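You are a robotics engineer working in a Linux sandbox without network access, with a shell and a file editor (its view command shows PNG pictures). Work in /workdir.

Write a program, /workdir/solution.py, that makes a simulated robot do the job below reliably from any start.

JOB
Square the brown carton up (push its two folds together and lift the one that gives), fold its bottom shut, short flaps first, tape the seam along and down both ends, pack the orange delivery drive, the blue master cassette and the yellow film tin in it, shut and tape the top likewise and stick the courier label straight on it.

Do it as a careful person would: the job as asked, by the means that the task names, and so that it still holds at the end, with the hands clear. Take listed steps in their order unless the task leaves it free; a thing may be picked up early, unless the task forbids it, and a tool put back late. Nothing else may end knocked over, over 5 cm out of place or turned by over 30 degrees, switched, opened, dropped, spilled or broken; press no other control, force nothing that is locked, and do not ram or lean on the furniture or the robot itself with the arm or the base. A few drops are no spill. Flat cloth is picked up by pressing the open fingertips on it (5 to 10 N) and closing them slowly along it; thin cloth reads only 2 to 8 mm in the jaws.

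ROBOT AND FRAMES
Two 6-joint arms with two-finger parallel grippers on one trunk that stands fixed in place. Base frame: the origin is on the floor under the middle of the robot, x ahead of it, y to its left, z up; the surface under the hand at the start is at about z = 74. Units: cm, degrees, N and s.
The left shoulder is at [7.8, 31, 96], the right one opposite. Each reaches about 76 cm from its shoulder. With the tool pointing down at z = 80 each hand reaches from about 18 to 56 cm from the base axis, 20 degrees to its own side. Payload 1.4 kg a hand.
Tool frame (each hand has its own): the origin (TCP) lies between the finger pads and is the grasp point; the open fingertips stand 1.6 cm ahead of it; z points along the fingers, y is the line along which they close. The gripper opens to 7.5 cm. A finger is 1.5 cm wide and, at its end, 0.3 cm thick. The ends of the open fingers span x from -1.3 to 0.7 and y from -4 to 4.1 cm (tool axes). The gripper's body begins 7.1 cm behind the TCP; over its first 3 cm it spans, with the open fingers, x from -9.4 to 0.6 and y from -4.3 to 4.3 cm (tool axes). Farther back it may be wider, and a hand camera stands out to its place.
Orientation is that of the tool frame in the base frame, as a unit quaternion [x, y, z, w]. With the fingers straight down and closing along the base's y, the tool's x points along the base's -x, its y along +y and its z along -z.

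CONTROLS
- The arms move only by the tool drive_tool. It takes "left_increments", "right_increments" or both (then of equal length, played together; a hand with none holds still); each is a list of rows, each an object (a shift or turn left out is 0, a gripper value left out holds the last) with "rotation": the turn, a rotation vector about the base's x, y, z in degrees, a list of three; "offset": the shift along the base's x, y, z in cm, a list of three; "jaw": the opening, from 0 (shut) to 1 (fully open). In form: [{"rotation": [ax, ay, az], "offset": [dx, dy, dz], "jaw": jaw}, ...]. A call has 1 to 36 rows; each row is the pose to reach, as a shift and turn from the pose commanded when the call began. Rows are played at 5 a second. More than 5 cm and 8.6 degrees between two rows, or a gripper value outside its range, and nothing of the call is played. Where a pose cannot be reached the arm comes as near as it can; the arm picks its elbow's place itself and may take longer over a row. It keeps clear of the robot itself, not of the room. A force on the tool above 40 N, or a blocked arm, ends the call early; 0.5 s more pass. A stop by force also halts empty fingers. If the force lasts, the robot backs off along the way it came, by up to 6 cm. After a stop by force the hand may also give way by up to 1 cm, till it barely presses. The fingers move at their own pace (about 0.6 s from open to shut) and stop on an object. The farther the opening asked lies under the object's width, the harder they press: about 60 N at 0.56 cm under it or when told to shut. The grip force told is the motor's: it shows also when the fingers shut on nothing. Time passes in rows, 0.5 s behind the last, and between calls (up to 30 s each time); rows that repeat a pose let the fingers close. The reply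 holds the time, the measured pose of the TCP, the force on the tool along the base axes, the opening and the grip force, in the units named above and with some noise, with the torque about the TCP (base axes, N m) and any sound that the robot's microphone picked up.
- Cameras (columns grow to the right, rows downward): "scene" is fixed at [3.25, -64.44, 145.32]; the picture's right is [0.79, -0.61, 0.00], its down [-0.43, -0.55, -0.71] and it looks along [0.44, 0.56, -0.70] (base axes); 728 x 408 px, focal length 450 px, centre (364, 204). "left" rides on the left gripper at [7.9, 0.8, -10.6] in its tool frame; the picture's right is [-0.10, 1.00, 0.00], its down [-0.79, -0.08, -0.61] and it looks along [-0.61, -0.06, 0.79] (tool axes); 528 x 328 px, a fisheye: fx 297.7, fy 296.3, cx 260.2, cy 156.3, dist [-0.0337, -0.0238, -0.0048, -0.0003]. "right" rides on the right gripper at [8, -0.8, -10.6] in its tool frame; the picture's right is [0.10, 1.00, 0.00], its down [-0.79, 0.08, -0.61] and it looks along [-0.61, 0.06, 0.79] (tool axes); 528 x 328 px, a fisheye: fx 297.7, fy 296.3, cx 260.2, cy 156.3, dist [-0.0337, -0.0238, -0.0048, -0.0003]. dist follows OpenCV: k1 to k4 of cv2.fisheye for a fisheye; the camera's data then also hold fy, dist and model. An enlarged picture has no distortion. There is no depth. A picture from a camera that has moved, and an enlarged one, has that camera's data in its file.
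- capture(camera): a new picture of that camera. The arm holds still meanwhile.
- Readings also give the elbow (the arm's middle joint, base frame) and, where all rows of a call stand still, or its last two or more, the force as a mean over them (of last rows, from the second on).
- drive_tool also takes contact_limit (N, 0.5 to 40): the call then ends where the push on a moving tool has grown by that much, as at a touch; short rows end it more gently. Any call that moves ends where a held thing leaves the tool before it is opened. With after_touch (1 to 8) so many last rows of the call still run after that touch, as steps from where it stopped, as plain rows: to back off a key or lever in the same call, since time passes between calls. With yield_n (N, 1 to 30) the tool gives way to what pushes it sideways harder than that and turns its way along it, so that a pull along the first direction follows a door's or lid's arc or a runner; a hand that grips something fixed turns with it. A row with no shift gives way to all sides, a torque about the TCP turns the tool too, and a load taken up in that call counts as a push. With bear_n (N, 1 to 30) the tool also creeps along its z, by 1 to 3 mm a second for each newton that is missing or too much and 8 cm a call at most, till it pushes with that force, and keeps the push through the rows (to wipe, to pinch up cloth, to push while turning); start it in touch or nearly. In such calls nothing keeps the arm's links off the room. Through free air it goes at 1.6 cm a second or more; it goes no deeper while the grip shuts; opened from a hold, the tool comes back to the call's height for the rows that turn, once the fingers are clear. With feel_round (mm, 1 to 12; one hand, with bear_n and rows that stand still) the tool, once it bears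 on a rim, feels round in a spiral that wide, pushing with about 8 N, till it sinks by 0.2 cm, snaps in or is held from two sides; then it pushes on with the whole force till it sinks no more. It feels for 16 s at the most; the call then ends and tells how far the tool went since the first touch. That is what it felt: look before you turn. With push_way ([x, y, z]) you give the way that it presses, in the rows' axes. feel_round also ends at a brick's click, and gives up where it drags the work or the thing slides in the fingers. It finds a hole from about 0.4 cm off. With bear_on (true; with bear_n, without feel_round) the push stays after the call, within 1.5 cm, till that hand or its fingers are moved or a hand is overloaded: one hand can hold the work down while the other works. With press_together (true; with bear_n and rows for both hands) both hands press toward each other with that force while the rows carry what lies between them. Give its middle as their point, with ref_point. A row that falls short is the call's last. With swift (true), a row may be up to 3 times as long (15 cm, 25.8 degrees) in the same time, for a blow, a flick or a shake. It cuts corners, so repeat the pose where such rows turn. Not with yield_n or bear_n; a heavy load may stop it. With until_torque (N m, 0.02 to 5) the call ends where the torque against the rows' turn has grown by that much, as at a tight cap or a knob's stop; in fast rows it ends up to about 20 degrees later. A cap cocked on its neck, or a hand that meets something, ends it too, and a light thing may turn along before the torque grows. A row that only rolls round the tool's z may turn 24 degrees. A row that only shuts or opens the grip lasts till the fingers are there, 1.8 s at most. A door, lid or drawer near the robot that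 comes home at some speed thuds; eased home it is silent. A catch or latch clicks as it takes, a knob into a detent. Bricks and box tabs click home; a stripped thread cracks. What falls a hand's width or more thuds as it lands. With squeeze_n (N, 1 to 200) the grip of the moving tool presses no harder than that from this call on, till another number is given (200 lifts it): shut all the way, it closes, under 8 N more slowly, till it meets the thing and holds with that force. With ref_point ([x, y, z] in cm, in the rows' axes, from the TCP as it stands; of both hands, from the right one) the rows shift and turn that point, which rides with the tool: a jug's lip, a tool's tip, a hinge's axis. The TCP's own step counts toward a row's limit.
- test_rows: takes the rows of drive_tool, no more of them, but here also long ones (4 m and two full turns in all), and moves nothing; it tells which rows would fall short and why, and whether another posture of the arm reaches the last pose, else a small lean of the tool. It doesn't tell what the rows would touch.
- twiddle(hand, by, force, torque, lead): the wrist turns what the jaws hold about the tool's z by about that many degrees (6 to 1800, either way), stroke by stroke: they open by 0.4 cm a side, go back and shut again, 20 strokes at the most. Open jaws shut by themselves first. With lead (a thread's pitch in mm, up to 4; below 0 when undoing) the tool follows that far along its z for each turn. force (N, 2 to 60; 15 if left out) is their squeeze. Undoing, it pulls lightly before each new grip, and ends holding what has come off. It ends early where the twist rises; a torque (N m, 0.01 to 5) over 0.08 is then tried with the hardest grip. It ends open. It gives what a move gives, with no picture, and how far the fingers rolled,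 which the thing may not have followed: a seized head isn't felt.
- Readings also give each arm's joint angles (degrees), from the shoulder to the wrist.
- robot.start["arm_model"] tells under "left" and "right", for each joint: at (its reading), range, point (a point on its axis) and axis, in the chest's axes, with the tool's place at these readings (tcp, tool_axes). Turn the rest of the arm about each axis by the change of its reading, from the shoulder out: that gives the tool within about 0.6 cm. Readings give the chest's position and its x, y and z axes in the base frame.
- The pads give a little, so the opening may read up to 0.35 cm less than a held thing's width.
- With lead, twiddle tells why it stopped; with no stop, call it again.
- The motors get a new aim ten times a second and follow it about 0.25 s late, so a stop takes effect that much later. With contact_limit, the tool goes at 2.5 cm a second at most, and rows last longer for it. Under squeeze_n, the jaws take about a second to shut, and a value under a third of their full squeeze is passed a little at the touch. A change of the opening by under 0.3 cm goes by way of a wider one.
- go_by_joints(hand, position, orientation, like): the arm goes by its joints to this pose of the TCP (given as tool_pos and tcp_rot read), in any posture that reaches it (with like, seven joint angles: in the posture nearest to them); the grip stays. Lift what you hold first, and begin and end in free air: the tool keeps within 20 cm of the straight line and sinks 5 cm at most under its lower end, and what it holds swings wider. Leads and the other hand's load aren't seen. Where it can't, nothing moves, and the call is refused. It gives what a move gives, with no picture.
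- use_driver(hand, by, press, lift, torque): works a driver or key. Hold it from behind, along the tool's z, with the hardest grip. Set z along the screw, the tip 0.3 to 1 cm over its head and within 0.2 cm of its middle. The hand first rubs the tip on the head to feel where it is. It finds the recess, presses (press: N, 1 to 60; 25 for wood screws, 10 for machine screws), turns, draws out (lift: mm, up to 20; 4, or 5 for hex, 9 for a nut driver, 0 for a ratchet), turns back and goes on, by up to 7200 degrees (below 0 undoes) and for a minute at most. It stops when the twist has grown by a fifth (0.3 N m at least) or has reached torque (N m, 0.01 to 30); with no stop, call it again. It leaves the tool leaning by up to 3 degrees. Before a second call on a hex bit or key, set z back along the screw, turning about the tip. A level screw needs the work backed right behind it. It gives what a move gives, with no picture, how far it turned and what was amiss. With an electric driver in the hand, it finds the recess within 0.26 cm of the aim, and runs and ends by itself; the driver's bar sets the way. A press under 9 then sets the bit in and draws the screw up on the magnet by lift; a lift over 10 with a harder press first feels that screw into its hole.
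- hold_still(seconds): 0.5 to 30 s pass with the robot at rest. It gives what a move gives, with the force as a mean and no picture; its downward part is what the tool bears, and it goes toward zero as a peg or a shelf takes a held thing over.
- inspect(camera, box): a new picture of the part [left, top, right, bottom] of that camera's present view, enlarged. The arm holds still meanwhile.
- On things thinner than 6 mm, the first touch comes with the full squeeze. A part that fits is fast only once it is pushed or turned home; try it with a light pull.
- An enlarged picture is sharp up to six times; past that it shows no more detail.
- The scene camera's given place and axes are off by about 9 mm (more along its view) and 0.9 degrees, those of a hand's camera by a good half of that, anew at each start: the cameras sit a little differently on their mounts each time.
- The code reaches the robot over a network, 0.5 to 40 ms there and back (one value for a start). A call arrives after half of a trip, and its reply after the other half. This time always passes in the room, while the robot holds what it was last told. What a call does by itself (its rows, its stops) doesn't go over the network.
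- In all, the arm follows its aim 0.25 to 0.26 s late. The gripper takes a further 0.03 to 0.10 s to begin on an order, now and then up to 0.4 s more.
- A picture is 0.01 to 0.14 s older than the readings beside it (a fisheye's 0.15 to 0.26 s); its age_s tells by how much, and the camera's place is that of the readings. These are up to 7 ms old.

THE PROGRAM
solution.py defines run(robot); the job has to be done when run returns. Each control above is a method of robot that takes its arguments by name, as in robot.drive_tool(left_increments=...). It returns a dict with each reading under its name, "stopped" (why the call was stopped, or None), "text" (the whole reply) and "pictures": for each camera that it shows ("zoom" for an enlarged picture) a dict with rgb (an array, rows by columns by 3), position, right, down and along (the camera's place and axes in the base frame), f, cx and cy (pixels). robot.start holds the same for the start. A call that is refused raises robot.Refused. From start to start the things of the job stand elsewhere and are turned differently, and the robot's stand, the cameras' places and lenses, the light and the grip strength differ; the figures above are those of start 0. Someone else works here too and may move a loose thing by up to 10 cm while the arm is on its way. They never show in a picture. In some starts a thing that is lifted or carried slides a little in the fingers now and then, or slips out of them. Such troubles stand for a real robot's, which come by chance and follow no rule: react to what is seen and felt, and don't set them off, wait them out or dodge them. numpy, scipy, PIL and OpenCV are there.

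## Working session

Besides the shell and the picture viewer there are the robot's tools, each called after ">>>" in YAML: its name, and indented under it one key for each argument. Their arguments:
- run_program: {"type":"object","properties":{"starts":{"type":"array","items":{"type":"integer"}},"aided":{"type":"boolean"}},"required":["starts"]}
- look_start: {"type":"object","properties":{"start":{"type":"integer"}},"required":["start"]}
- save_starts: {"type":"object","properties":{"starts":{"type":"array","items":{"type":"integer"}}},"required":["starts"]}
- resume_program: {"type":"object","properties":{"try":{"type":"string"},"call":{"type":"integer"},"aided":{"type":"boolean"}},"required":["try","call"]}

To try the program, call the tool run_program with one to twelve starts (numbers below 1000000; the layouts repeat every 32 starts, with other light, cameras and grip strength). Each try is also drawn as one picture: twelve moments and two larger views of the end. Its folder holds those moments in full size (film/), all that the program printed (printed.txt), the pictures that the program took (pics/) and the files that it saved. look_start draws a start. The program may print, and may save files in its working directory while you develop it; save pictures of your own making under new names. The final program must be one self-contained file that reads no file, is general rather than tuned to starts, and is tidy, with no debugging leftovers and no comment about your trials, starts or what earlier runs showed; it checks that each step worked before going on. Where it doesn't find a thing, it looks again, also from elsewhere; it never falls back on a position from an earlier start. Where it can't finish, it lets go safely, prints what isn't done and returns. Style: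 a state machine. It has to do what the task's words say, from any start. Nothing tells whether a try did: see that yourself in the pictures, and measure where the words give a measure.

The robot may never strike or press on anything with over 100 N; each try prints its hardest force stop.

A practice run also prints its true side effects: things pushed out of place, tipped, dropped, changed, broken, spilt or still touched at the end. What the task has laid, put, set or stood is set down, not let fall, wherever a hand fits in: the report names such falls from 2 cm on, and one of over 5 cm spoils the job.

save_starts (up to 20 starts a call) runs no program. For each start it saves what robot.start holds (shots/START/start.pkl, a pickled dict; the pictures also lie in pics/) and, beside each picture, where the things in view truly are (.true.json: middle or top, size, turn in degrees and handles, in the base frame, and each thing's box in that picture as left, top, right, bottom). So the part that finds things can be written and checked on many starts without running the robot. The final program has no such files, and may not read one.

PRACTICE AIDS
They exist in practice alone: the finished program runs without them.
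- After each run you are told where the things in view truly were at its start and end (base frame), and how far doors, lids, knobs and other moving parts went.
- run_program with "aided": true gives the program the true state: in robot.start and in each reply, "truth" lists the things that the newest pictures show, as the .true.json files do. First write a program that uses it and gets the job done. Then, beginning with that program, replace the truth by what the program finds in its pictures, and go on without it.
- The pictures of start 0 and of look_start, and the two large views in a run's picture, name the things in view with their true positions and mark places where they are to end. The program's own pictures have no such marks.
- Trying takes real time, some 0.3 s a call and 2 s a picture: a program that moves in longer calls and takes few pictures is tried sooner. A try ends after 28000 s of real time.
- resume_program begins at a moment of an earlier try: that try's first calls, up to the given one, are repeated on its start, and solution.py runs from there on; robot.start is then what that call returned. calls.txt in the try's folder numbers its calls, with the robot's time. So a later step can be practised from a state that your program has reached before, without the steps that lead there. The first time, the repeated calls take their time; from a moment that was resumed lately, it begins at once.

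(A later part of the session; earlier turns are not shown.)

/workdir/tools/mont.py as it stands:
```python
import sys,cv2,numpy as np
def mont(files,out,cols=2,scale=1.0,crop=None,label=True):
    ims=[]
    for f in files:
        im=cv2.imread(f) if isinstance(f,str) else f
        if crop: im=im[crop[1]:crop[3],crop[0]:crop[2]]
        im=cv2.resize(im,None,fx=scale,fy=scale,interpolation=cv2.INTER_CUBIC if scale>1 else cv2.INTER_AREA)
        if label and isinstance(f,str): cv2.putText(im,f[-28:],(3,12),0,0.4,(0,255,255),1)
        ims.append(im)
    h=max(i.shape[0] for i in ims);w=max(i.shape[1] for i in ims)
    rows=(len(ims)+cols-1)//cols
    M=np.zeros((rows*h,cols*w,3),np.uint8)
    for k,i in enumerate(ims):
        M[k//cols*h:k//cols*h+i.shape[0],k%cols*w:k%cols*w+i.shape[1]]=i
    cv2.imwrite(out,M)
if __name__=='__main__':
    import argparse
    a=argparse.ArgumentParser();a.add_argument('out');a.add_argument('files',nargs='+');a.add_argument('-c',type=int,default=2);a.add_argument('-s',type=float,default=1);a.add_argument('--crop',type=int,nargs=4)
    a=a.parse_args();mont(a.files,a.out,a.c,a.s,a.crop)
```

>>> run_program:
  starts: [7]
  aided: true

```text
start 7: the program ran to its end; ended at 1 s after 11 calls; force stops 0; side effects: none; picture: runs/002_start7/film.png
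truly, at the start (base frame, cm): brown carton middle [38.5, -2.8, 74.2], turned -79.0 degrees; orange delivery drive middle [51.6, 28.0, 75.0], turned -88.0 degrees; brown carton inside top [34.4, -3.6, 80.8], turned -79.0 degrees; blue master cassette middle [37.4, 24.3, 74.8], turned -139.0 degrees; yellow film tin middle [60.0, 6.1, 75.0], turned -176.0 degrees; courier label middle [59.3, 22.2, 81.5], turned -86.0 degrees; brown carton front bottom flap middle [30.5, -4.3, 74.2], turned to 0.0 degrees (shut 90.0, open 0.0); brown carton back bottom flap middle [32.9, -17.1, 75.0], turned to 0.0 degrees (shut 90.0, open 0.0); brown carton left bottom flap middle [30.2, -0.8, 74.8], turned to 0.0 degrees (shut 90.0, open 0.0); brown carton back wall middle [40.9, -15.5, 75.0], turned to 178.0 degrees (shut 90.0, open 0.0); brown carton left wall middle [37.8, 0.7, 74.8], turned to 2.0 degrees (shut 90.0, open 0.0); brown carton right bottom flap middle [34.0, -20.4, 74.4], turned to -0.0 degrees (shut 90.0, open 0.0); brown carton right wall middle [41.6, -19.0, 74.4], turned to 2.0 degrees (shut 90.0, open 0.0); brown carton front top flap middle [46.5, -1.2, 74.2], turned to 0.0 degrees (shut 90.0, open 0.0); brown carton left top flap middle [45.4, 2.1, 74.8], turned to 0.0 degrees (shut 90.0, open 0.0); brown carton back top flap middle [48.9, -14.0, 75.0], turned to 0.0 degrees (shut 90.0, open 0.0)
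truly, at the end (base frame, cm): brown carton middle [38.5, -2.8, 74.2], turned -79.0 degrees; orange delivery drive middle [51.6, 28.0, 75.0], turned -88.0 degrees; brown carton inside top [34.4, -3.6, 80.8], turned -79.0 degrees; blue master cassette middle [37.4, 24.3, 74.8], turned -139.0 degrees; yellow film tin middle [60.0, 6.1, 75.0], turned -176.0 degrees; courier label middle [59.3, 22.2, 81.5], turned -86.0 degrees; brown carton front bottom flap middle [30.5, -4.3, 74.2], turned to 0.0 degrees (shut 90.0, open 0.0); brown carton back bottom flap middle [32.9, -17.1, 75.0], turned to 0.0 degrees (shut 90.0, open 0.0); brown carton left bottom flap middle [30.2, -0.8, 74.8], turned to 0.0 degrees (shut 90.0, open 0.0); brown carton back wall middle [40.9, -15.5, 75.0], turned to 178.0 degrees (shut 90.0, open 0.0); brown carton left wall middle [37.8, 0.7, 74.8], turned to 2.0 degrees (shut 90.0, open 0.0); brown carton right bottom flap middle [34.0, -20.4, 74.4], turned to -0.0 degrees (shut 90.0, open 0.0); brown carton right wall middle [41.6, -19.0, 74.4], turned to 2.0 degrees (shut 90.0, open 0.0); brown carton front top flap middle [46.5, -1.2, 74.2], turned to 0.0 degrees (shut 90.0, open 0.0); brown carton left top flap middle [45.4, 2.1, 74.8], turned to 0.0 degrees (shut 90.0, open 0.0); brown carton back top flap middle [48.9, -14.0, 75.0], turned to 0.0 degrees (shut 90.0, open 0.0)
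truly, parts that move: brown carton front bottom flap turns from 90 (shut) to 0 (open) degrees: 0 at the start, 0 to 0 on the way, 0 at the end; brown carton back bottom flap turns from 90 (shut) to 0 (open) degrees: 0 at the start, 0 to 0 on the way, 0 at the end; brown carton left bottom flap turns from 90 (shut) to 0 (open) degrees: 0 at the start, 0 to 0 on the way, 0 at the end; brown carton back wall turns from 90 (shut) to 0 (open) degrees: 178 at the start, 178 to 178 on the way, 178 at the end; brown carton left wall turns from 90 (shut) to 0 (open) degrees: 2 at the start, 2 to 2 on the way, 2 at the end; brown carton right bottom flap turns from 90 (shut) to 0 (open) degrees: -0 at the start, -0 to -0 on the way, -0 at the end; brown carton right wall turns from 90 (shut) to 0 (open) degrees: 2 at the start, 2 to 2 on the way, 2 at the end; brown carton front top flap turns from 90 (shut) to 0 (open) degrees: 0 at the start, 0 to 0 on the way, 0 at the end
aw': -79.0}
{'name': 'blue master cassette', 'centre': [37.4, 24.3, 74.8], 'size': [7.5, 5.2, 1.7], 'yaw': -139.0, 'tilt': 0, 'foot_top_z': [74.0, 75.7]}
{'name': 'yellow film tin', 'centre': [60.0, 6.1, 75.0], 'size': [5.6, 5.6, 2.1], 'yaw': -176.0, 'tilt': 0, 'foot_top_z': [74.0, 76.1]}
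{'name': 'courier label', 'centre': [59.3, 22.2, 81.5], 'size': [5.6, 10.0, 0.0], 'yaw': -86.0, 'tilt': 0, 'foot_top_z': [81.4, 81.6]}
{'name': 'brown carton front bottom flap', 'centre': [30.5, -4.3, 74.2], 'handles': [[27.5, -1.6, 74.2]], 'moves': 'turns', 'axis': [-0.19, 0.98, 0.0], 'pivot': [33.8, -3.7, 74.2], 'now': 0.0, 'shut_open': [90.0, 0.0]}
{'name': 'brown carton back bottom flap', 'centre': [32.9, -17.1, 75.0], 'handles': [[31.1, -20.7, 75.0]], 'moves': 'turns', 'axis': [0.19, -0.98, 0.0], 'pivot': [36.2, -16.4, 75.0], 'now': 0.0, 'shut_open': [90.0, 0.0]}
{'name': 'brown carton left bottom flap', 'centre': [30.2, -0.8, 74.8], 'handles': [[28.2, -3.3, 74.9]], 'moves': 'turns', 'axis': [0.19, -0.98, 0.03], 'pivot': [33.5, -0.1, 74.8], 'now': 0.0, 'shut_open': [90.0, 0.0]}
{'name': 'brown carton back wall', 'centre': [40.9, -15.5, 75.0], 'moves': 'turns', 'axis': [-0.98, -0.19, 0.0], 'pivot': [42.8, -25.3, 74.8], 'now': 178.0, 'shut_open': [90.0, 0.0]}
{'name': 'brown carton left wall', 'centre': [37.8, 0.7, 74.8], 'moves': 'turns', 'axis': [-0.98, -0.19, 0.0], 'pivot': [39.1, -5.7, 74.8], 'now': 2.0, 'shut_open': [90.0, 0.0]}
{'name': 'brown carton right bottom flap', 'centre': [34.0, -20.4, 74.4], 'handles': [[31.2, -18.9, 74.3]], 'moves': 'turns', 'axis': [-0.19, 0.98, -0.03], 'pivot': [37.2, -19.8, 74.4], 'now': -0.0, 'shut_open': [90.0, 0.0]}
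{'name': 'brown carton right wall', 'centre': [41.6, -19.0, 74.4], 'moves': 'turns', 'axis': [-0.98, -0.19, 0.0], 'pivot': [40.4, -12.6, 74.3], 'now': 2.0, 'shut_open': [90.0, 0.0]}
{'name': 'brown carton front top flap', 'centre': [46.5, -1.2, 74.2], 'handles': [[48.9, -0.8, 74.2]], 'moves': 'turns', 'axis': [0.19, -0.98, 0.0], 'pivot': [43.2, -1.9, 74.2], 'now': 0.0, 'shut_open': [90.0, 0.0]}
{'name': 'brown carton left top flap', 'centre': [45.4, 2.1, 74.8], 'handles': [[47.9, 2.6, 74.8]], 'moves': 'turns', 'axis': [-0.19, 0.98, -0.03], 'pivot': [42.2, 1.5, 74.8], 'now': 0.0, 'shut_open': [90.0, 0.0]}
{'name': 'brown carton back top flap', 'centre': [48.9, -14.0, 75.0], 'handles': [[51.4, -13.5, 75.0]], 'moves': 'turns', 'axis': [-0.19, 0.98, 0.0], 'pivot': [45.7, -14.6, 75.0], 'now': 0.0, 'shut_open': [90.0, 0.0]}
```

```bash
cd /workdir; ls runs/002_start7 runs/002_start7/*/; head -c 1500 runs/002_start7/printed.txt; grep -n "^\[" runs/002_start7/printed.txt; sed -n '/^\[.Ref/,+24p' runs/002_start7/printed.txt; cat runs/002_start7/calls.txt; python3 -c "
import cv2,glob
for f in sorted(glob.glob('runs/002_start7/pics/*.png'))+glob.glob('runs/002_start7/film/*')[:2]+['runs/002_start7/film.png']: print(f,cv2.imread(f).shape)"
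```

```text
runs/002_start7:
calls.txt
film
film.png
pics
printed.txt
solution.py

runs/002_start7/film/:
00_0s.png
01_0s.png
02_0s.png
03_0s.png
04_0s.png
05_0s.png
06_1s.png
07_1s.png
08_1s.png
09_1s.png
10_1s.png
11_1s.png

runs/002_start7/pics/:
000_left.json
000_left.png
000_right.json
000_right.png
000_scene.json
000_scene.png
001_zoom.json
001_zoom.png
002_zoom.json
002_zoom.png
003_zoom.json
003_zoom.png
004_zoom.json
004_zoom.png
005_zoom.json
005_zoom.png
006_zoom.json
006_zoom.png
007_zoom.json
007_zoom.png
008_zoom.json
008_zoom.png
009_zoom.json
009_zoom.png
010_zoom.json
010_zoom.png
011_zoom.json
011_zoom.png
dict_keys(['stopped', 'text', 't', 'left_tool_pos', 'left_tcp_rot', 'left_force', 'left_wrist_torque', 'left_width', 'left_grip_force', 'left_joint angles', 'left_elbow', 'right_tool_pos', 'right_tcp_rot', 'right_force', 'right_wrist_torque', 'right_width', 'right_grip_force', 'right_joint angles', 'right_elbow', 'chest position', 'chest axes', 'truth', 'pictures', 'arm_model'])
{'name': 'brown carton', 'centre': [38.5, -2.8, 74.2], 'size': [20.0, 9.6, 0.4], 'yaw': -79.0, 'tilt': 0, 'foot_top_z': [74.0, 74.3]}
{'name': 'orange delivery drive', 'centre': [51.6, 28.0, 75.0], 'size': [9.5, 5.5, 2.0], 'yaw': -88.0, 'tilt': 0, 'foot_top_z': [74.0, 76.0]}
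{'name': 'brown carton inside', 'top': [34.4, -3.6, 80.8], 'size': [18.8, 11.8], 'yaw': -79.0}
{'name': 'blue master cassette', 'centre': [37.4, 24.3, 74.8], 'size': [7.5, 5.2, 1.7], 'yaw': -139.0, 'tilt': 0, 'foot_top_z': [74.0, 75.7]}
{'name': 'yellow film tin', 'centre': [60.0, 6.1, 75.0], 'size': [5.6, 5.6, 2.1], 'yaw': -176.0, 'tilt': 0, 'foot_top_z': [74.0, 76.1]}
{'name': 'courier label', 'centre': [59.3, 22.2, 81.5], 'size': [5.6, 10.0, 0.0], 'yaw': -86.0, 'tilt': 0, 'foot_top_z': [81.4, 81.6]}
{'name': 'brown carton front bottom flap', 'centre': [30.5, -4.3, 74.2], 'handles': [[27.5, -1.6, 74.2]], 'moves': 'turns', 'axis': [-0.19, 0.98, 0.0], 'pivot': [33.8, -3.7, 74.2], 'now': 0.0, 'shut_open': [90.0, 0.0]}
{'name': 'brown carton back bottom flap', 'centre': [32.9, -17.1, 75.0], 'handles': [[31.1, -20.7, 75.0]], 'moves':18:['Refused', 'start']
['Refused', 'start']
2.47 times; it has an f, cx and cy of its own
2.47 times; it has an f, cx and cy of its own
5.10 times; it has an f, cx and cy of its own
3.71 times; it has an f, cx and cy of its own
3.71 times; it has an f, cx and cy of its own
3.71 times; it has an f, cx and cy of its own
2.80 times; it has an f, cx and cy of its own
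4.53 times; it has an f, cx and cy of its own
4.53 times; it has an f, cx and cy of its own
1.94 times; it has an f, cx and cy of its own
2.15 times; it has an f, cx and cy of its own
{'name': 'brown carton', 'centre': [38.5, -2.8, 74.2], 'size': [20.0, 9.6, 0.4], 'yaw': -79.0, 'tilt': 0, 'foot_top_z': [74.0, 74.3]}
{'name': 'orange delivery drive', 'centre': [51.6, 28.0, 75.0], 'size': [9.5, 5.5, 2.0], 'yaw': -88.0, 'tilt': 0, 'foot_top_z': [74.0, 76.0]}
{'name': 'brown carton inside', 'top': [34.4, -3.6, 80.8], 'size': [18.8, 11.8], 'yaw': -79.0}
{'name': 'blue master cassette', 'centre': [37.4, 24.3, 74.8], 'size': [7.5, 5.2, 1.7], 'yaw': -139.0, 'tilt': 0, 'foot_top_z': [74.0, 75.7]}
{'name': 'yellow film tin', 'centre': [60.0, 6.1, 75.0], 'size': [5.6, 5.6, 2.1], 'yaw': -176.0, 'tilt': 0, 'foot_top_z': [74.0, 76.1]}
{'name': 'courier label', 'centre': [59.3, 22.2, 81.5], 'size': [5.6, 10.0, 0.0], 'yaw': -86.0, 'tilt': 0, 'foot_top_z': [81.4, 81.6]}
{'name': 'brown carton front bottom flap', 'centre': [30.5, -4.3, 74.2], 'handles': [[27.5, -1.6, 74.2]], 'moves': 'turns', 'axis': [-0.19, 0.98, 0.0], 'pivot': [33.8, -3.7, 74.2], 'now': 0.0, 'shut_open': [90.0, 0.0]}
{'name': 'brown carton back bottom flap', 'centre': [32.9, -17.1, 75.0], 'handles': [[31.1, -20.7, 75.0]], 'moves': 'turns', 'axis': [0.19, -0.98, 0.0], 'pivot': [36.2, -16.4, 75.0], 'now': 0.0, 'shut_open': [90.0, 0.0]}
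{'name': 'brown carton left bottom flap', 'centre': [30.2, -0.8, 74.8], 'handles': [[28.2, -3.3, 74.9]], 'moves': 'turns', 'axis': [0.19, -0.98, 0.03], 'pivot': [33.5, -0.1, 74.8], 'now': 0.0, 'shut_open': [90.0, 0.0]}
{'name': 'brown carton back wall', 'centre': [40.9, -15.5, 75.0], 'moves': 'turns', 'axis': [-0.98, -0.19, 0.0], 'pivot': [42.8, -25.3, 74.8], 'now': 178.0, 'shut_open': [90.0, 0.0]}
{'name': 'brown carton left wall', 'centre': [37.8, 0.7, 74.8], 'moves': 'turns', 'axis': [-0.98, -0.19, 0.0], 'pivot': [39.1, -5.7, 74.8], 'now': 2.0, 'shut_open': [90.0, 0.0]}
{'name': 'brown carton right bottom flap', 'centre': [34.0, -20.4, 74.4], 'handles': [[31.2, -18.9, 74.3]], 'moves': 'turns', 'axis': [-0.19, 0.98, -0.03], 'pivot': [37.2, -19.8, 74.4], 'now': -0.0, 'shut_open': [90.0, 0.0]}
{'name': 'brown carton right wall', 'centre': [41.6, -19.0, 74.4], 'moves': 'turns', 'axis': [-0.98, -0.19, 0.0], 'pivot': [40.4, -12.6, 74.3], 'now': 2.0, 'shut_open': [90.0, 0.0]}
1 0.0 s inspect
2 0.1 s inspect
3 0.1 s inspect
4 0.2 s inspect
5 0.2 s inspect
6 0.3 s inspect
7 0.3 s inspect
8 0.4 s inspect
9 0.4 s inspect
10 0.5 s inspect
11 0.5 s inspect
runs/002_start7/pics/000_left.png (328, 528, 3)
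runs/002_start7/pics/000_right.png (328, 528, 3)
runs/002_start7/pics/000_scene.png (408, 728, 3)
runs/002_start7/pics/001_zoom.png (408, 728, 3)
runs/002_start7/pics/002_zoom.png (408, 728, 3)
runs/002_start7/pics/003_zoom.png (408, 728, 3)
runs/002_start7/pics/004_zoom.png (408, 728, 3)
runs/002_start7/pics/005_zoom.png (408, 728, 3)
runs/002_start7/pics/006_zoom.png (408, 728, 3)
runs/002_start7/pics/007_zoom.png (408, 728, 3)
runs/002_start7/pics/008_zoom.png (408, 728, 3)
runs/002_start7/pics/009_zoom.png (408, 728, 3)
runs/002_start7/pics/010_zoom.png (408, 728, 3)
runs/002_start7/pics/011_zoom.png (408, 728, 3)
runs/002_start7/film/01_0s.png (400, 640, 3)
runs/002_start7/film/06_1s.png (400, 640, 3)
runs/002_start7/film.png (1000, 1280, 3)
```

```bash
cd /workdir; python3 tools/mont.py tmp/a.png runs/002_start7/pics/00{3,4,5,6,7,8,9}_zoom.png runs/002_start7/pics/011_zoom.png
```

```text
(no output)
```

View /workdir/tmp/a.png

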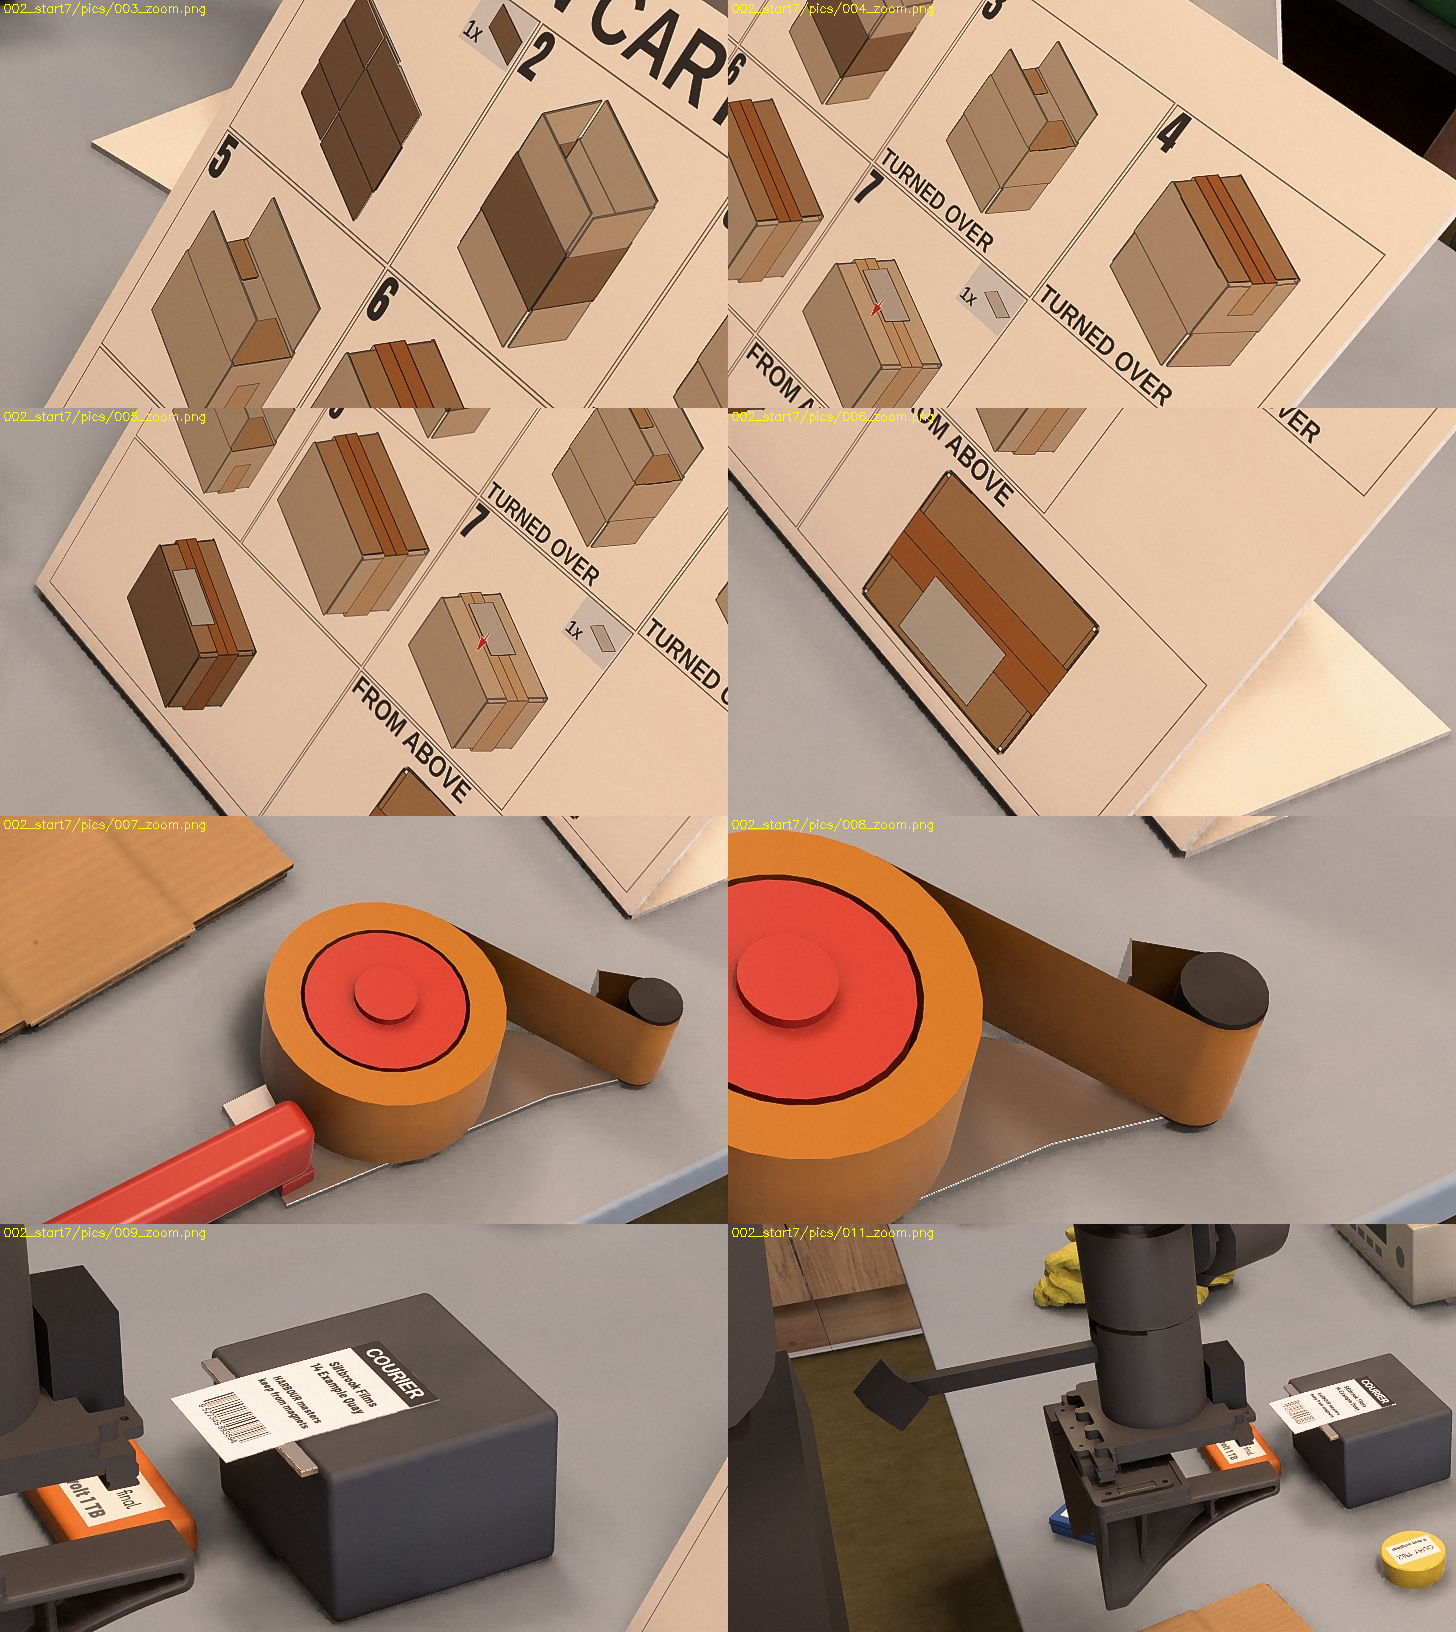

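View /workdir/runs/002_start7/film.png

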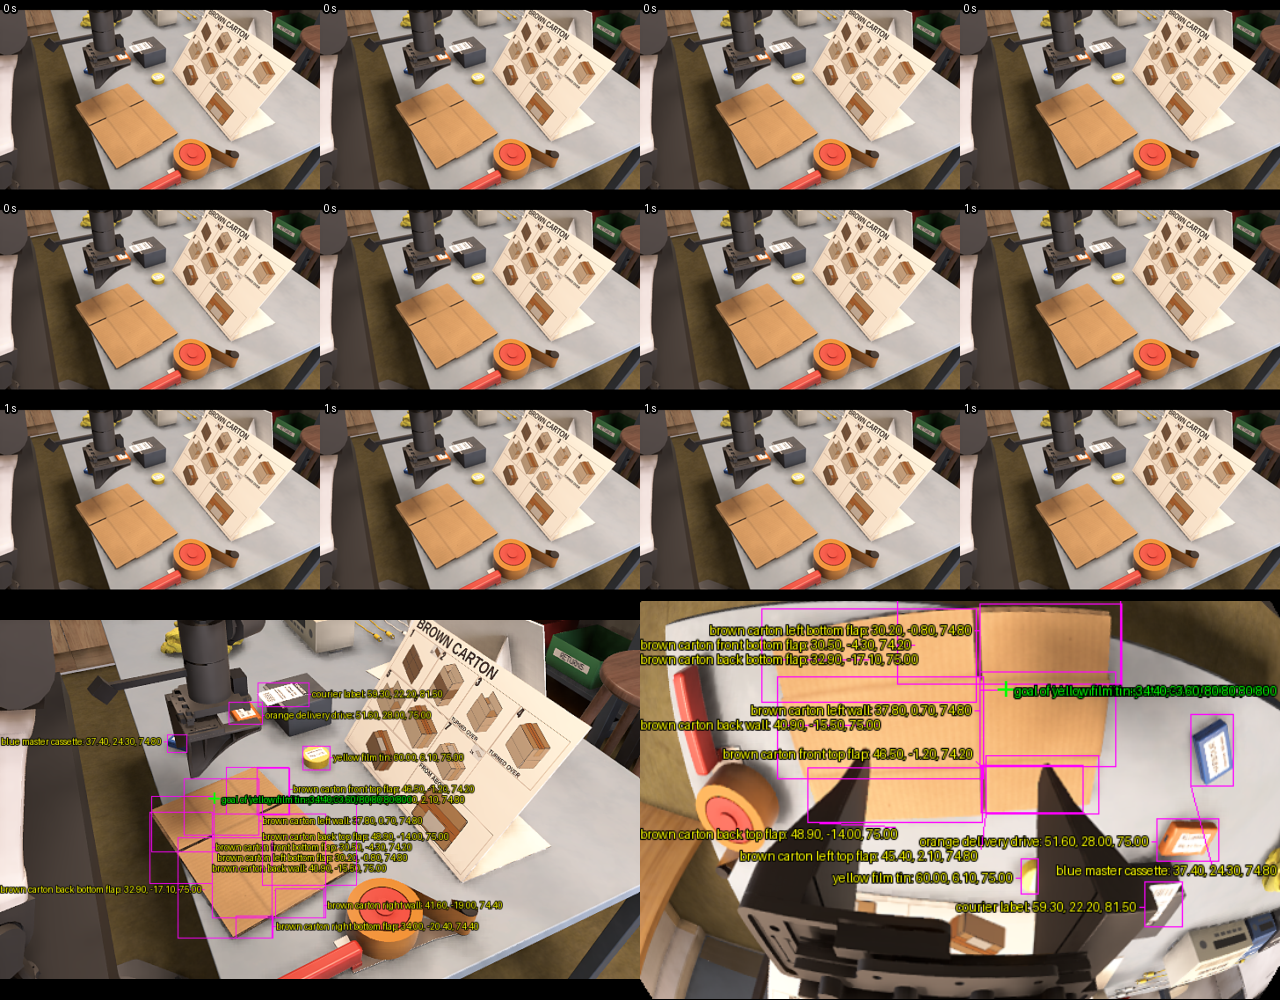

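```bash
cd /workdir; cat > solution.py <<'E'
import numpy as np, json, time, os
def run(robot):
    f=open('log.txt','w')
    def P(*a): print(*a,file=f,flush=True)
    P(os.getcwd(), os.listdir('.'))
    t=time.time()
    r=robot.drive_tool(right_increments=[{'offset':[0,-3*i,0.5*i]} for i in range(1,11)])
    P(time.time()-t, r.keys(), r['text'], [x['name'] for x in r.get('truth',[])], r['pictures'].keys())
    t=time.time()
    r=robot.drive_tool(right_increments=[{'offset':[0.3*i,-0.2*i,0]} for i in range(1,37)])
    P(time.time()-t, r['text'])
    t=time.time()
    r=robot.capture(camera='right')
    P(time.time()-t, r.keys(), r['text'], [x for x in r.get('truth',[]) if 'carton' not in x['name']])
    t=time.time()
    r=robot.inspect(camera='right',box=[130,0,400,170])
    P(time.time()-t, r.keys(), r['text'], {k:v for k,v in r['pictures']['zoom'].items() if k!='rgb'},r['pictures']['zoom']['rgb'].shape)
    t=time.time()
    r=robot.test_rows(right_increments=[{'offset':[5*i,0,0]} for i in range(1,10)])
    P(time.time()-t, r)
    t=time.time()
    r=robot.hold_still(seconds=10)
    P(time.time()-t, r['text'])
    t=time.time()
    r=robot.go_by_joints(hand='left',position=[40,10,100],orientation=[0,1,0,0])
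    P(time.time()-t, r['text'])
    r=robot.capture(camera='scene')
E
```

```text
(no output)
```

>>> run_program:
  starts: [7]
  aided: true

```text
start 7: the program crashed; ended at 18 s after 7 calls; force stops 0; side effects: none; picture: runs/003_start7/film.png
truly, at the start (base frame, cm): brown carton middle [38.5, -2.8, 74.2], turned -79.0 degrees; orange delivery drive middle [51.6, 28.0, 75.0], turned -88.0 degrees; brown carton inside top [34.4, -3.6, 80.8], turned -79.0 degrees; blue master cassette middle [37.4, 24.3, 74.8], turned -139.0 degrees; yellow film tin middle [60.0, 6.1, 75.0], turned -176.0 degrees; courier label middle [59.3, 22.2, 81.5], turned -86.0 degrees; brown carton front bottom flap middle [30.5, -4.3, 74.2], turned to 0.0 degrees (shut 90.0, open 0.0); brown carton back bottom flap middle [32.9, -17.1, 75.0], turned to 0.0 degrees (shut 90.0, open 0.0); brown carton left bottom flap middle [30.2, -0.8, 74.8], turned to 0.0 degrees (shut 90.0, open 0.0); brown carton back wall middle [40.9, -15.5, 75.0], turned to 178.0 degrees (shut 90.0, open 0.0); brown carton left wall middle [37.8, 0.7, 74.8], turned to 2.0 degrees (shut 90.0, open 0.0); brown carton right bottom flap middle [34.0, -20.4, 74.4], turned to -0.0 degrees (shut 90.0, open 0.0); brown carton right wall middle [41.6, -19.0, 74.4], turned to 2.0 degrees (shut 90.0, open 0.0); brown carton front top flap middle [46.5, -1.2, 74.2], turned to 0.0 degrees (shut 90.0, open 0.0); brown carton left top flap middle [45.4, 2.1, 74.8], turned to 0.0 degrees (shut 90.0, open 0.0); brown carton back top flap middle [48.9, -14.0, 75.0], turned to 0.0 degrees (shut 90.0, open 0.0)
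truly, at the end (base frame, cm): brown carton middle [38.5, -2.8, 74.2], turned -79.0 degrees; orange delivery drive middle [51.6, 28.0, 75.0], turned -88.0 degrees; brown carton inside top [34.4, -3.6, 80.8], turned -79.0 degrees; blue master cassette middle [37.4, 24.3, 74.8], turned -139.0 degrees; yellow film tin middle [60.0, 6.1, 75.0], turned -176.0 degrees; courier label middle [59.3, 22.2, 81.5], turned -86.0 degrees; red tape gun middle [48.7, -35.6, 76.9], turned 4.0 degrees; brown carton right bottom flap middle [34.0, -20.4, 74.4], turned to -0.0 degrees (shut 90.0, open 0.0); brown carton right wall middle [41.6, -19.0, 74.4], turned to 2.0 degrees (shut 90.0, open 0.0); brown carton back bottom flap middle [32.9, -17.1, 75.0], turned to 0.0 degrees (shut 90.0, open 0.0); brown carton back wall middle [40.9, -15.5, 75.0], turned to 178.0 degrees (shut 90.0, open 0.0); brown carton right top flap middle [49.2, -17.5, 74.4], turned to -0.0 degrees (shut 90.0, open 0.0); brown carton back top flap middle [48.9, -14.0, 75.0], turned to 0.0 degrees (shut 90.0, open 0.0); yellow t-shirt middle [52.8, 66.3, 77.2], its own corners (two of the hem, then the upper outer ends) [[50.4, 63.6, 74.1], [51.4, 69.4, 74.1], [49.9, 75.4, 74.1], [57.4, 61.6, 74.1]], the middle of its top edge [54.0, 68.0, 79.8], 20% lying open
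truly, parts that move: brown carton front bottom flap turns from 90 (shut) to 0 (open) degrees: 0 at the start, 0 to 0 on the way, 0 at the end; brown carton back bottom flap turns from 90 (shut) to 0 (open) degrees: 0 at the start, 0 to 0 on the way, 0 at the end; brown carton left bottom flap turns from 90 (shut) to 0 (open) degrees: 0 at the start, 0 to 0 on the way, 0 at the end; brown carton back wall turns from 90 (shut) to 0 (open) degrees: 178 at the start, 178 to 178 on the way, 178 at the end; brown carton left wall turns from 90 (shut) to 0 (open) degrees: 2 at the start, 2 to 2 on the way, 2 at the end; brown carton right bottom flap turns from 90 (shut) to 0 (open) degrees: -0 at the start, -0 to -0 on the way, -0 at the end; brown carton right wall turns from 90 (shut) to 0 (open) degrees: 2 at the start, 2 to 2 on the way, 2 at the end; brown carton front top flap turns from 90 (shut) to 0 (open) degrees: 0 at the start, 0 to 0 on the way, 0 at the end
Traceback (most recent call last):
  File "solution.py", line 25, in run
    r=robot.go_by_joints(hand='left',position=[40,10,100],orientation=[0,1,0,0])
Refused: it found no way there; nothing moved
```

```bash
cd /workdir; ls runs/003*; cat runs/003*/log.txt
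```

```text
calls.txt
film
film.png
log.txt
pics
printed.txt
solution.py
/workdir/runs/003_start7 ['log.txt', '.link', 'solution.py', 'printed.txt', 'pics']
2.5228676795959473 dict_keys(['stopped', 'text', 't', 'left_tool_pos', 'left_tcp_rot', 'left_force', 'left_wrist_torque', 'left_width', 'left_grip_force', 'left_joint angles', 'left_elbow', 'right_tool_pos', 'right_tcp_rot', 'right_force', 'right_wrist_torque', 'right_width', 'right_grip_force', 'right_joint angles', 'right_elbow', "right joints allow a turn about the tool's z of", 'chest position', 'chest axes', 'truth', 'pictures']) t: 2.6
left_tool_pos: [23.19, 49.4, 99.25]
left_tcp_rot: [-0.001, 1.0, 0.009, -0.003]
left_force: [1.2, -0.7, 0.3]
left_wrist_torque: [0.03, -0.01, 0.01]
left_width: 7.5
left_grip_force: 0.1
left_joint angles: [-41.4, 3.5, 0.0, 98.2, 77.8, 91.0, -41.3]
left_elbow: [8.7, 32.4, 122.39]
right_tool_pos: [32.66, -37.82, 100.54]
right_tcp_rot: [0.0, 1.0, 0.003, 0.006]
right_force: [-3.5, 1.5, -3.1]
right_wrist_torque: [-0.09, -0.05, -0.03]
right_width: 7.5
right_grip_force: 0.0
right_joint angles: [-14.3, 10.3, 0.0, 87.5, 81.7, 89.5, -14.3]
right_elbow: [12.49, -31.7, 122.02]
right joints allow a turn about the tool's z of: [140.0, -100.0]
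chest position: [-0.01, -0.0, 96.0]
chest axes: [[1.0, 0.0, 0.0], [0.0, 1.0, 0.0], [0.0, 0.0, 1.0]] ['brown carton', 'orange delivery drive', 'brown carton inside', 'blue master cassette', 'yellow film tin', 'courier label', 'red tape gun', 'brown carton right bottom flap', 'brown carton back bottom flap', 'brown carton right wall', 'brown carton back wall', 'brown carton right top flap', 'brown carton back top flap', 'yellow t-shirt', 'brown carton front bottom flap', 'brown carton left bottom flap'] dict_keys([])
5.159721612930298 t: 7.7
left_tool_pos: [23.18, 49.41, 99.25]
left_tcp_rot: [-0.001, 1.0, 0.009, -0.003]
left_force: [-0.2, 0.0, 0.1]
left_wrist_torque: [-0.01, -0.01, 0.0]
left_width: 7.5
left_grip_force: 0.0
left_joint angles: [-41.4, 3.5, 0.0, 98.2, 77.8, 91.0, -41.3]
left_elbow: [8.7, 32.4, 122.39]
right_tool_pos: [39.93, -42.46, 100.39]
right_tcp_rot: [0.0, 1.0, -0.005, 0.024]
right_force: [-0.9, 0.6, -1.1]
right_wrist_torque: [-0.08, -0.09, -0.04]
right_width: 7.5
right_grip_force: 0.0
right_joint angles: [-18.2, 28.2, 0.0, 63.4, 85.6, 89.6, -18.1]
right_elbow: [19.72, -34.5, 119.3]
right hand out of reach, approached as far as the arm can: row 23 (row 23: joint 4 at its end (1 is at the shoulder); short by 0.5 cm and 0.0 degrees)
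right joints allow a turn about the tool's z of: [140.0, -100.0]
chest position: [-0.01, -0.0, 96.0]
chest axes: [[1.0, 0.0, 0.0], [0.0, 1.0, 0.0], [0.0, 0.0, 1.0]]
3.057002305984497 dict_keys(['stopped', 'text', 'taken', 'truth', 'pictures']) taken [{'name': 'orange delivery drive', 'centre': [51.6, 28.0, 75.0], 'size': [9.5, 5.5, 2.0], 'yaw': -88.0, 'tilt': 0, 'foot_top_z': [74.0, 76.0]}, {'name': 'blue master cassette', 'centre': [37.4, 24.3, 74.8], 'size': [7.5, 5.2, 1.7], 'yaw': -139.0, 'tilt': 0, 'foot_top_z': [74.0, 75.7]}, {'name': 'yellow film tin', 'centre': [60.0, 6.1, 75.0], 'size': [5.6, 5.6, 2.1], 'yaw': -176.0, 'tilt': 0, 'foot_top_z': [74.0, 76.1]}, {'name': 'courier label', 'centre': [59.3, 22.2, 81.5], 'size': [5.6, 10.0, 0.0], 'yaw': -86.0, 'tilt': 0, 'foot_top_z': [81.4, 81.6]}, {'name': 'red tape gun', 'centre': [48.7, -35.6, 76.9], 'size': [30.7, 12.5, 5.8], 'yaw': 4.0, 'tilt': 0, 'foot_top_z': [74.0, 79.8], 'handles': [[39.5, -38.0, 76.9]]}, {'name': 'yellow t-shirt', 'centre': [52.8, 66.3, 77.2], 'corners': [[50.8, 77.1, 74.2], [40.6, 68.3, 74.2], [50.1, 57.8, 75.9], [63.5, 63.6, 77.3]], 'top_z': 84.1, 'own_corners': [[50.4, 63.6, 74.1], [51.4, 69.4, 74.1], [49.9, 75.4, 74.1], [57.4, 61.6, 74.1]], 'lies_open': 0.2, 'neck': [54.0, 68.0, 79.8]}]
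2.9891152381896973 dict_keys(['stopped', 'text', '1.57 times; it has an f, cx and cy of its own', 'truth', 'pictures']) 1.57 times; it has an f, cx and cy of its own {'position': array([ 31.55, -43.1 , 110.81]), 'right': array([-0.0958,  0.9953, -0.0158]), 'down': array([0.7559, 0.0831, 0.6493]), 'along': array([ 0.6476,  0.0504, -0.7603]), 'f': 468.4, 'cx': 252.2, 'cy': 406.7, 'age_s': 0.205} (528, 528, 3)
0.3519573211669922 {'stopped': None, 'text': 'right hand would fall short: row 1, 2, 3, 4, 5, 6, 7, 8, 9 (row 1: joint 4 at its end (1 is at the shoulder); short by 4.6 cm and 0.0 degrees; no clear posture reaches the last pose from here)', 'right hand would fall short': 'row 1, 2, 3, 4, 5, 6, 7, 8, 9 (row 1: joint 4 at its end (1 is at the shoulder); short by 4.6 cm and 0.0 degrees; no clear posture reaches the last pose from here)', 'truth': [{'name': 'brown carton', 'centre': [38.5, -2.8, 74.2], 'size': [20.0, 9.6, 0.4], 'yaw': -79.0, 'tilt': 0, 'foot_top_z': [74.0, 74.3]}, {'name': 'orange delivery drive', 'centre': [51.6, 28.0, 75.0], 'size': [9.5, 5.5, 2.0], 'yaw': -88.0, 'tilt': 0, 'foot_top_z': [74.0, 76.0]}, {'name': 'brown carton inside', 'top': [34.4, -3.6, 80.8], 'size': [18.8, 11.8], 'yaw': -79.0}, {'name': 'blue master cassette', 'centre': [37.4, 24.3, 74.8], 'size': [7.5, 5.2, 1.7], 'yaw': -139.0, 'tilt': 0, 'foot_top_z': [74.0, 75.7]}, {'name': 'yellow film tin', 'centre': [60.0, 6.1, 75.0], 'size': [5.6, 5.6, 2.1], 'yaw': -176.0, 'tilt': 0, 'foot_top_z': [74.0, 76.1]}, {'name': 'courier label', 'centre': [59.3, 22.2, 81.5], 'size': [5.6, 10.0, 0.0], 'yaw': -86.0, 'tilt': 0, 'foot_top_z': [81.4, 81.6]}, {'name': 'red tape gun', 'centre': [48.7, -35.6, 76.9], 'size': [30.7, 12.5, 5.8], 'yaw': 4.0, 'tilt': 0, 'foot_top_z': [74.0, 79.8], 'handles': [[39.5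, -38.0, 76.9]]}, {'name': 'brown carton right bottom flap', 'centre': [34.0, -20.4, 74.4], 'handles': [[31.2, -18.9, 74.3]], 'moves': 'turns', 'axis': [-0.19, 0.98, -0.03], 'pivot': [37.2, -19.8, 74.4], 'now': -0.0, 'shut_open': [90.0, 0.0]}, {'name': 'brown carton right wall', 'centre': [41.6, -19.0, 74.4], 'moves': 'turns', 'axis': [-0.98, -0.19, 0.0], 'pivot': [40.4, -12.6, 74.3], 'now': 2.0, 'shut_open': [90.0, 0.0]}, {'name': 'brown carton back bottom flap', 'centre': [32.9, -17.1, 75.0], 'handles': [[31.1, -20.7, 75.0]], 'moves': 'turns', 'axis': [0.19, -0.98, 0.0], 'pivot': [36.2, -16.4, 75.0], 'now': 0.0, 'shut_open': [90.0, 0.0]}, {'name': 'brown carton back wall', 'centre': [40.9, -15.5, 75.0], 'moves': 'turns', 'axis': [-0.98, -0.19, 0.0], 'pivot': [42.8, -25.3, 74.8], 'now': 178.0, 'shut_open': [90.0, 0.0]}, {'name': 'brown carton right top flap', 'centre': [49.2, -17.5, 74.4], 'handles': [[51.6, -17.1, 74.4]], 'moves': 'turns', 'axis': [0.19, -0.98, 0.03], 'pivot': [45.9, -18.1, 74.4], 'now': -0.0, 'shut_open': [90.0, 0.0]}, {'name': 'brown carton back top flap', 'centre': [48.9, -14.0, 75.0], 'handles': [[51.4, -13.5, 75.0]], 'moves': 'turns', 'axis': [-0.19, 0.98, 0.0], 'pivot': [45.7, -14.6, 75.0], 'now': 0.0, 'shut_open': [90.0, 0.0]}, {'name': 'yellow t-shirt', 'centre': [52.8, 66.3, 77.2], 'corners': [[50.8, 77.1, 74.2], [40.6, 68.3, 74.2], [50.1, 57.8, 75.9], [63.5, 63.6, 77.3]], 'top_z': 84.1, 'own_corners': [[50.4, 63.6, 74.1], [51.4, 69.4, 74.1], [49.9, 75.4, 74.1], [57.4, 61.6, 74.1]], 'lies_open': 0.2, 'neck': [54.0, 68.0, 79.8]}], 'pictures': {}}
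11.406773328781128 t: 18.4
left_tool_pos: [23.18, 49.41, 99.25]
left_tcp_rot: [-0.001, 1.0, 0.009, -0.003]
left_force: [0.4, 0.2, 0.6]
left_mean force: [-0.06, -0.07, 0.06]
left_wrist_torque: [0.01, 0.0, -0.03]
left_width: 7.5
left_grip_force: 0.0
left_joint angles: [-41.4, 3.5, 0.0, 98.2, 77.8, 91.0, -41.3]
left_elbow: [8.7, 32.4, 122.39]
right_tool_pos: [39.95, -42.46, 100.4]
right_tcp_rot: [0.0, 1.0, -0.004, 0.025]
right_force: [-0.8, 0.4, 0.5]
right_mean force: [-1.48, 0.65, -1.07]
right_wrist_torque: [-0.05, -0.12, 0.01]
right_width: 7.5
right_grip_force: 0.0
right_joint angles: [-18.2, 28.2, 0.0, 63.3, 85.6, 89.6, -18.1]
right_elbow: [19.72, -34.5, 119.3]
chest position: [-0.01, -0.0, 96.0]
chest axes: [[1.0, 0.0, 0.0], [0.0, 1.0, 0.0], [0.0, 0.0, 1.0]]
```

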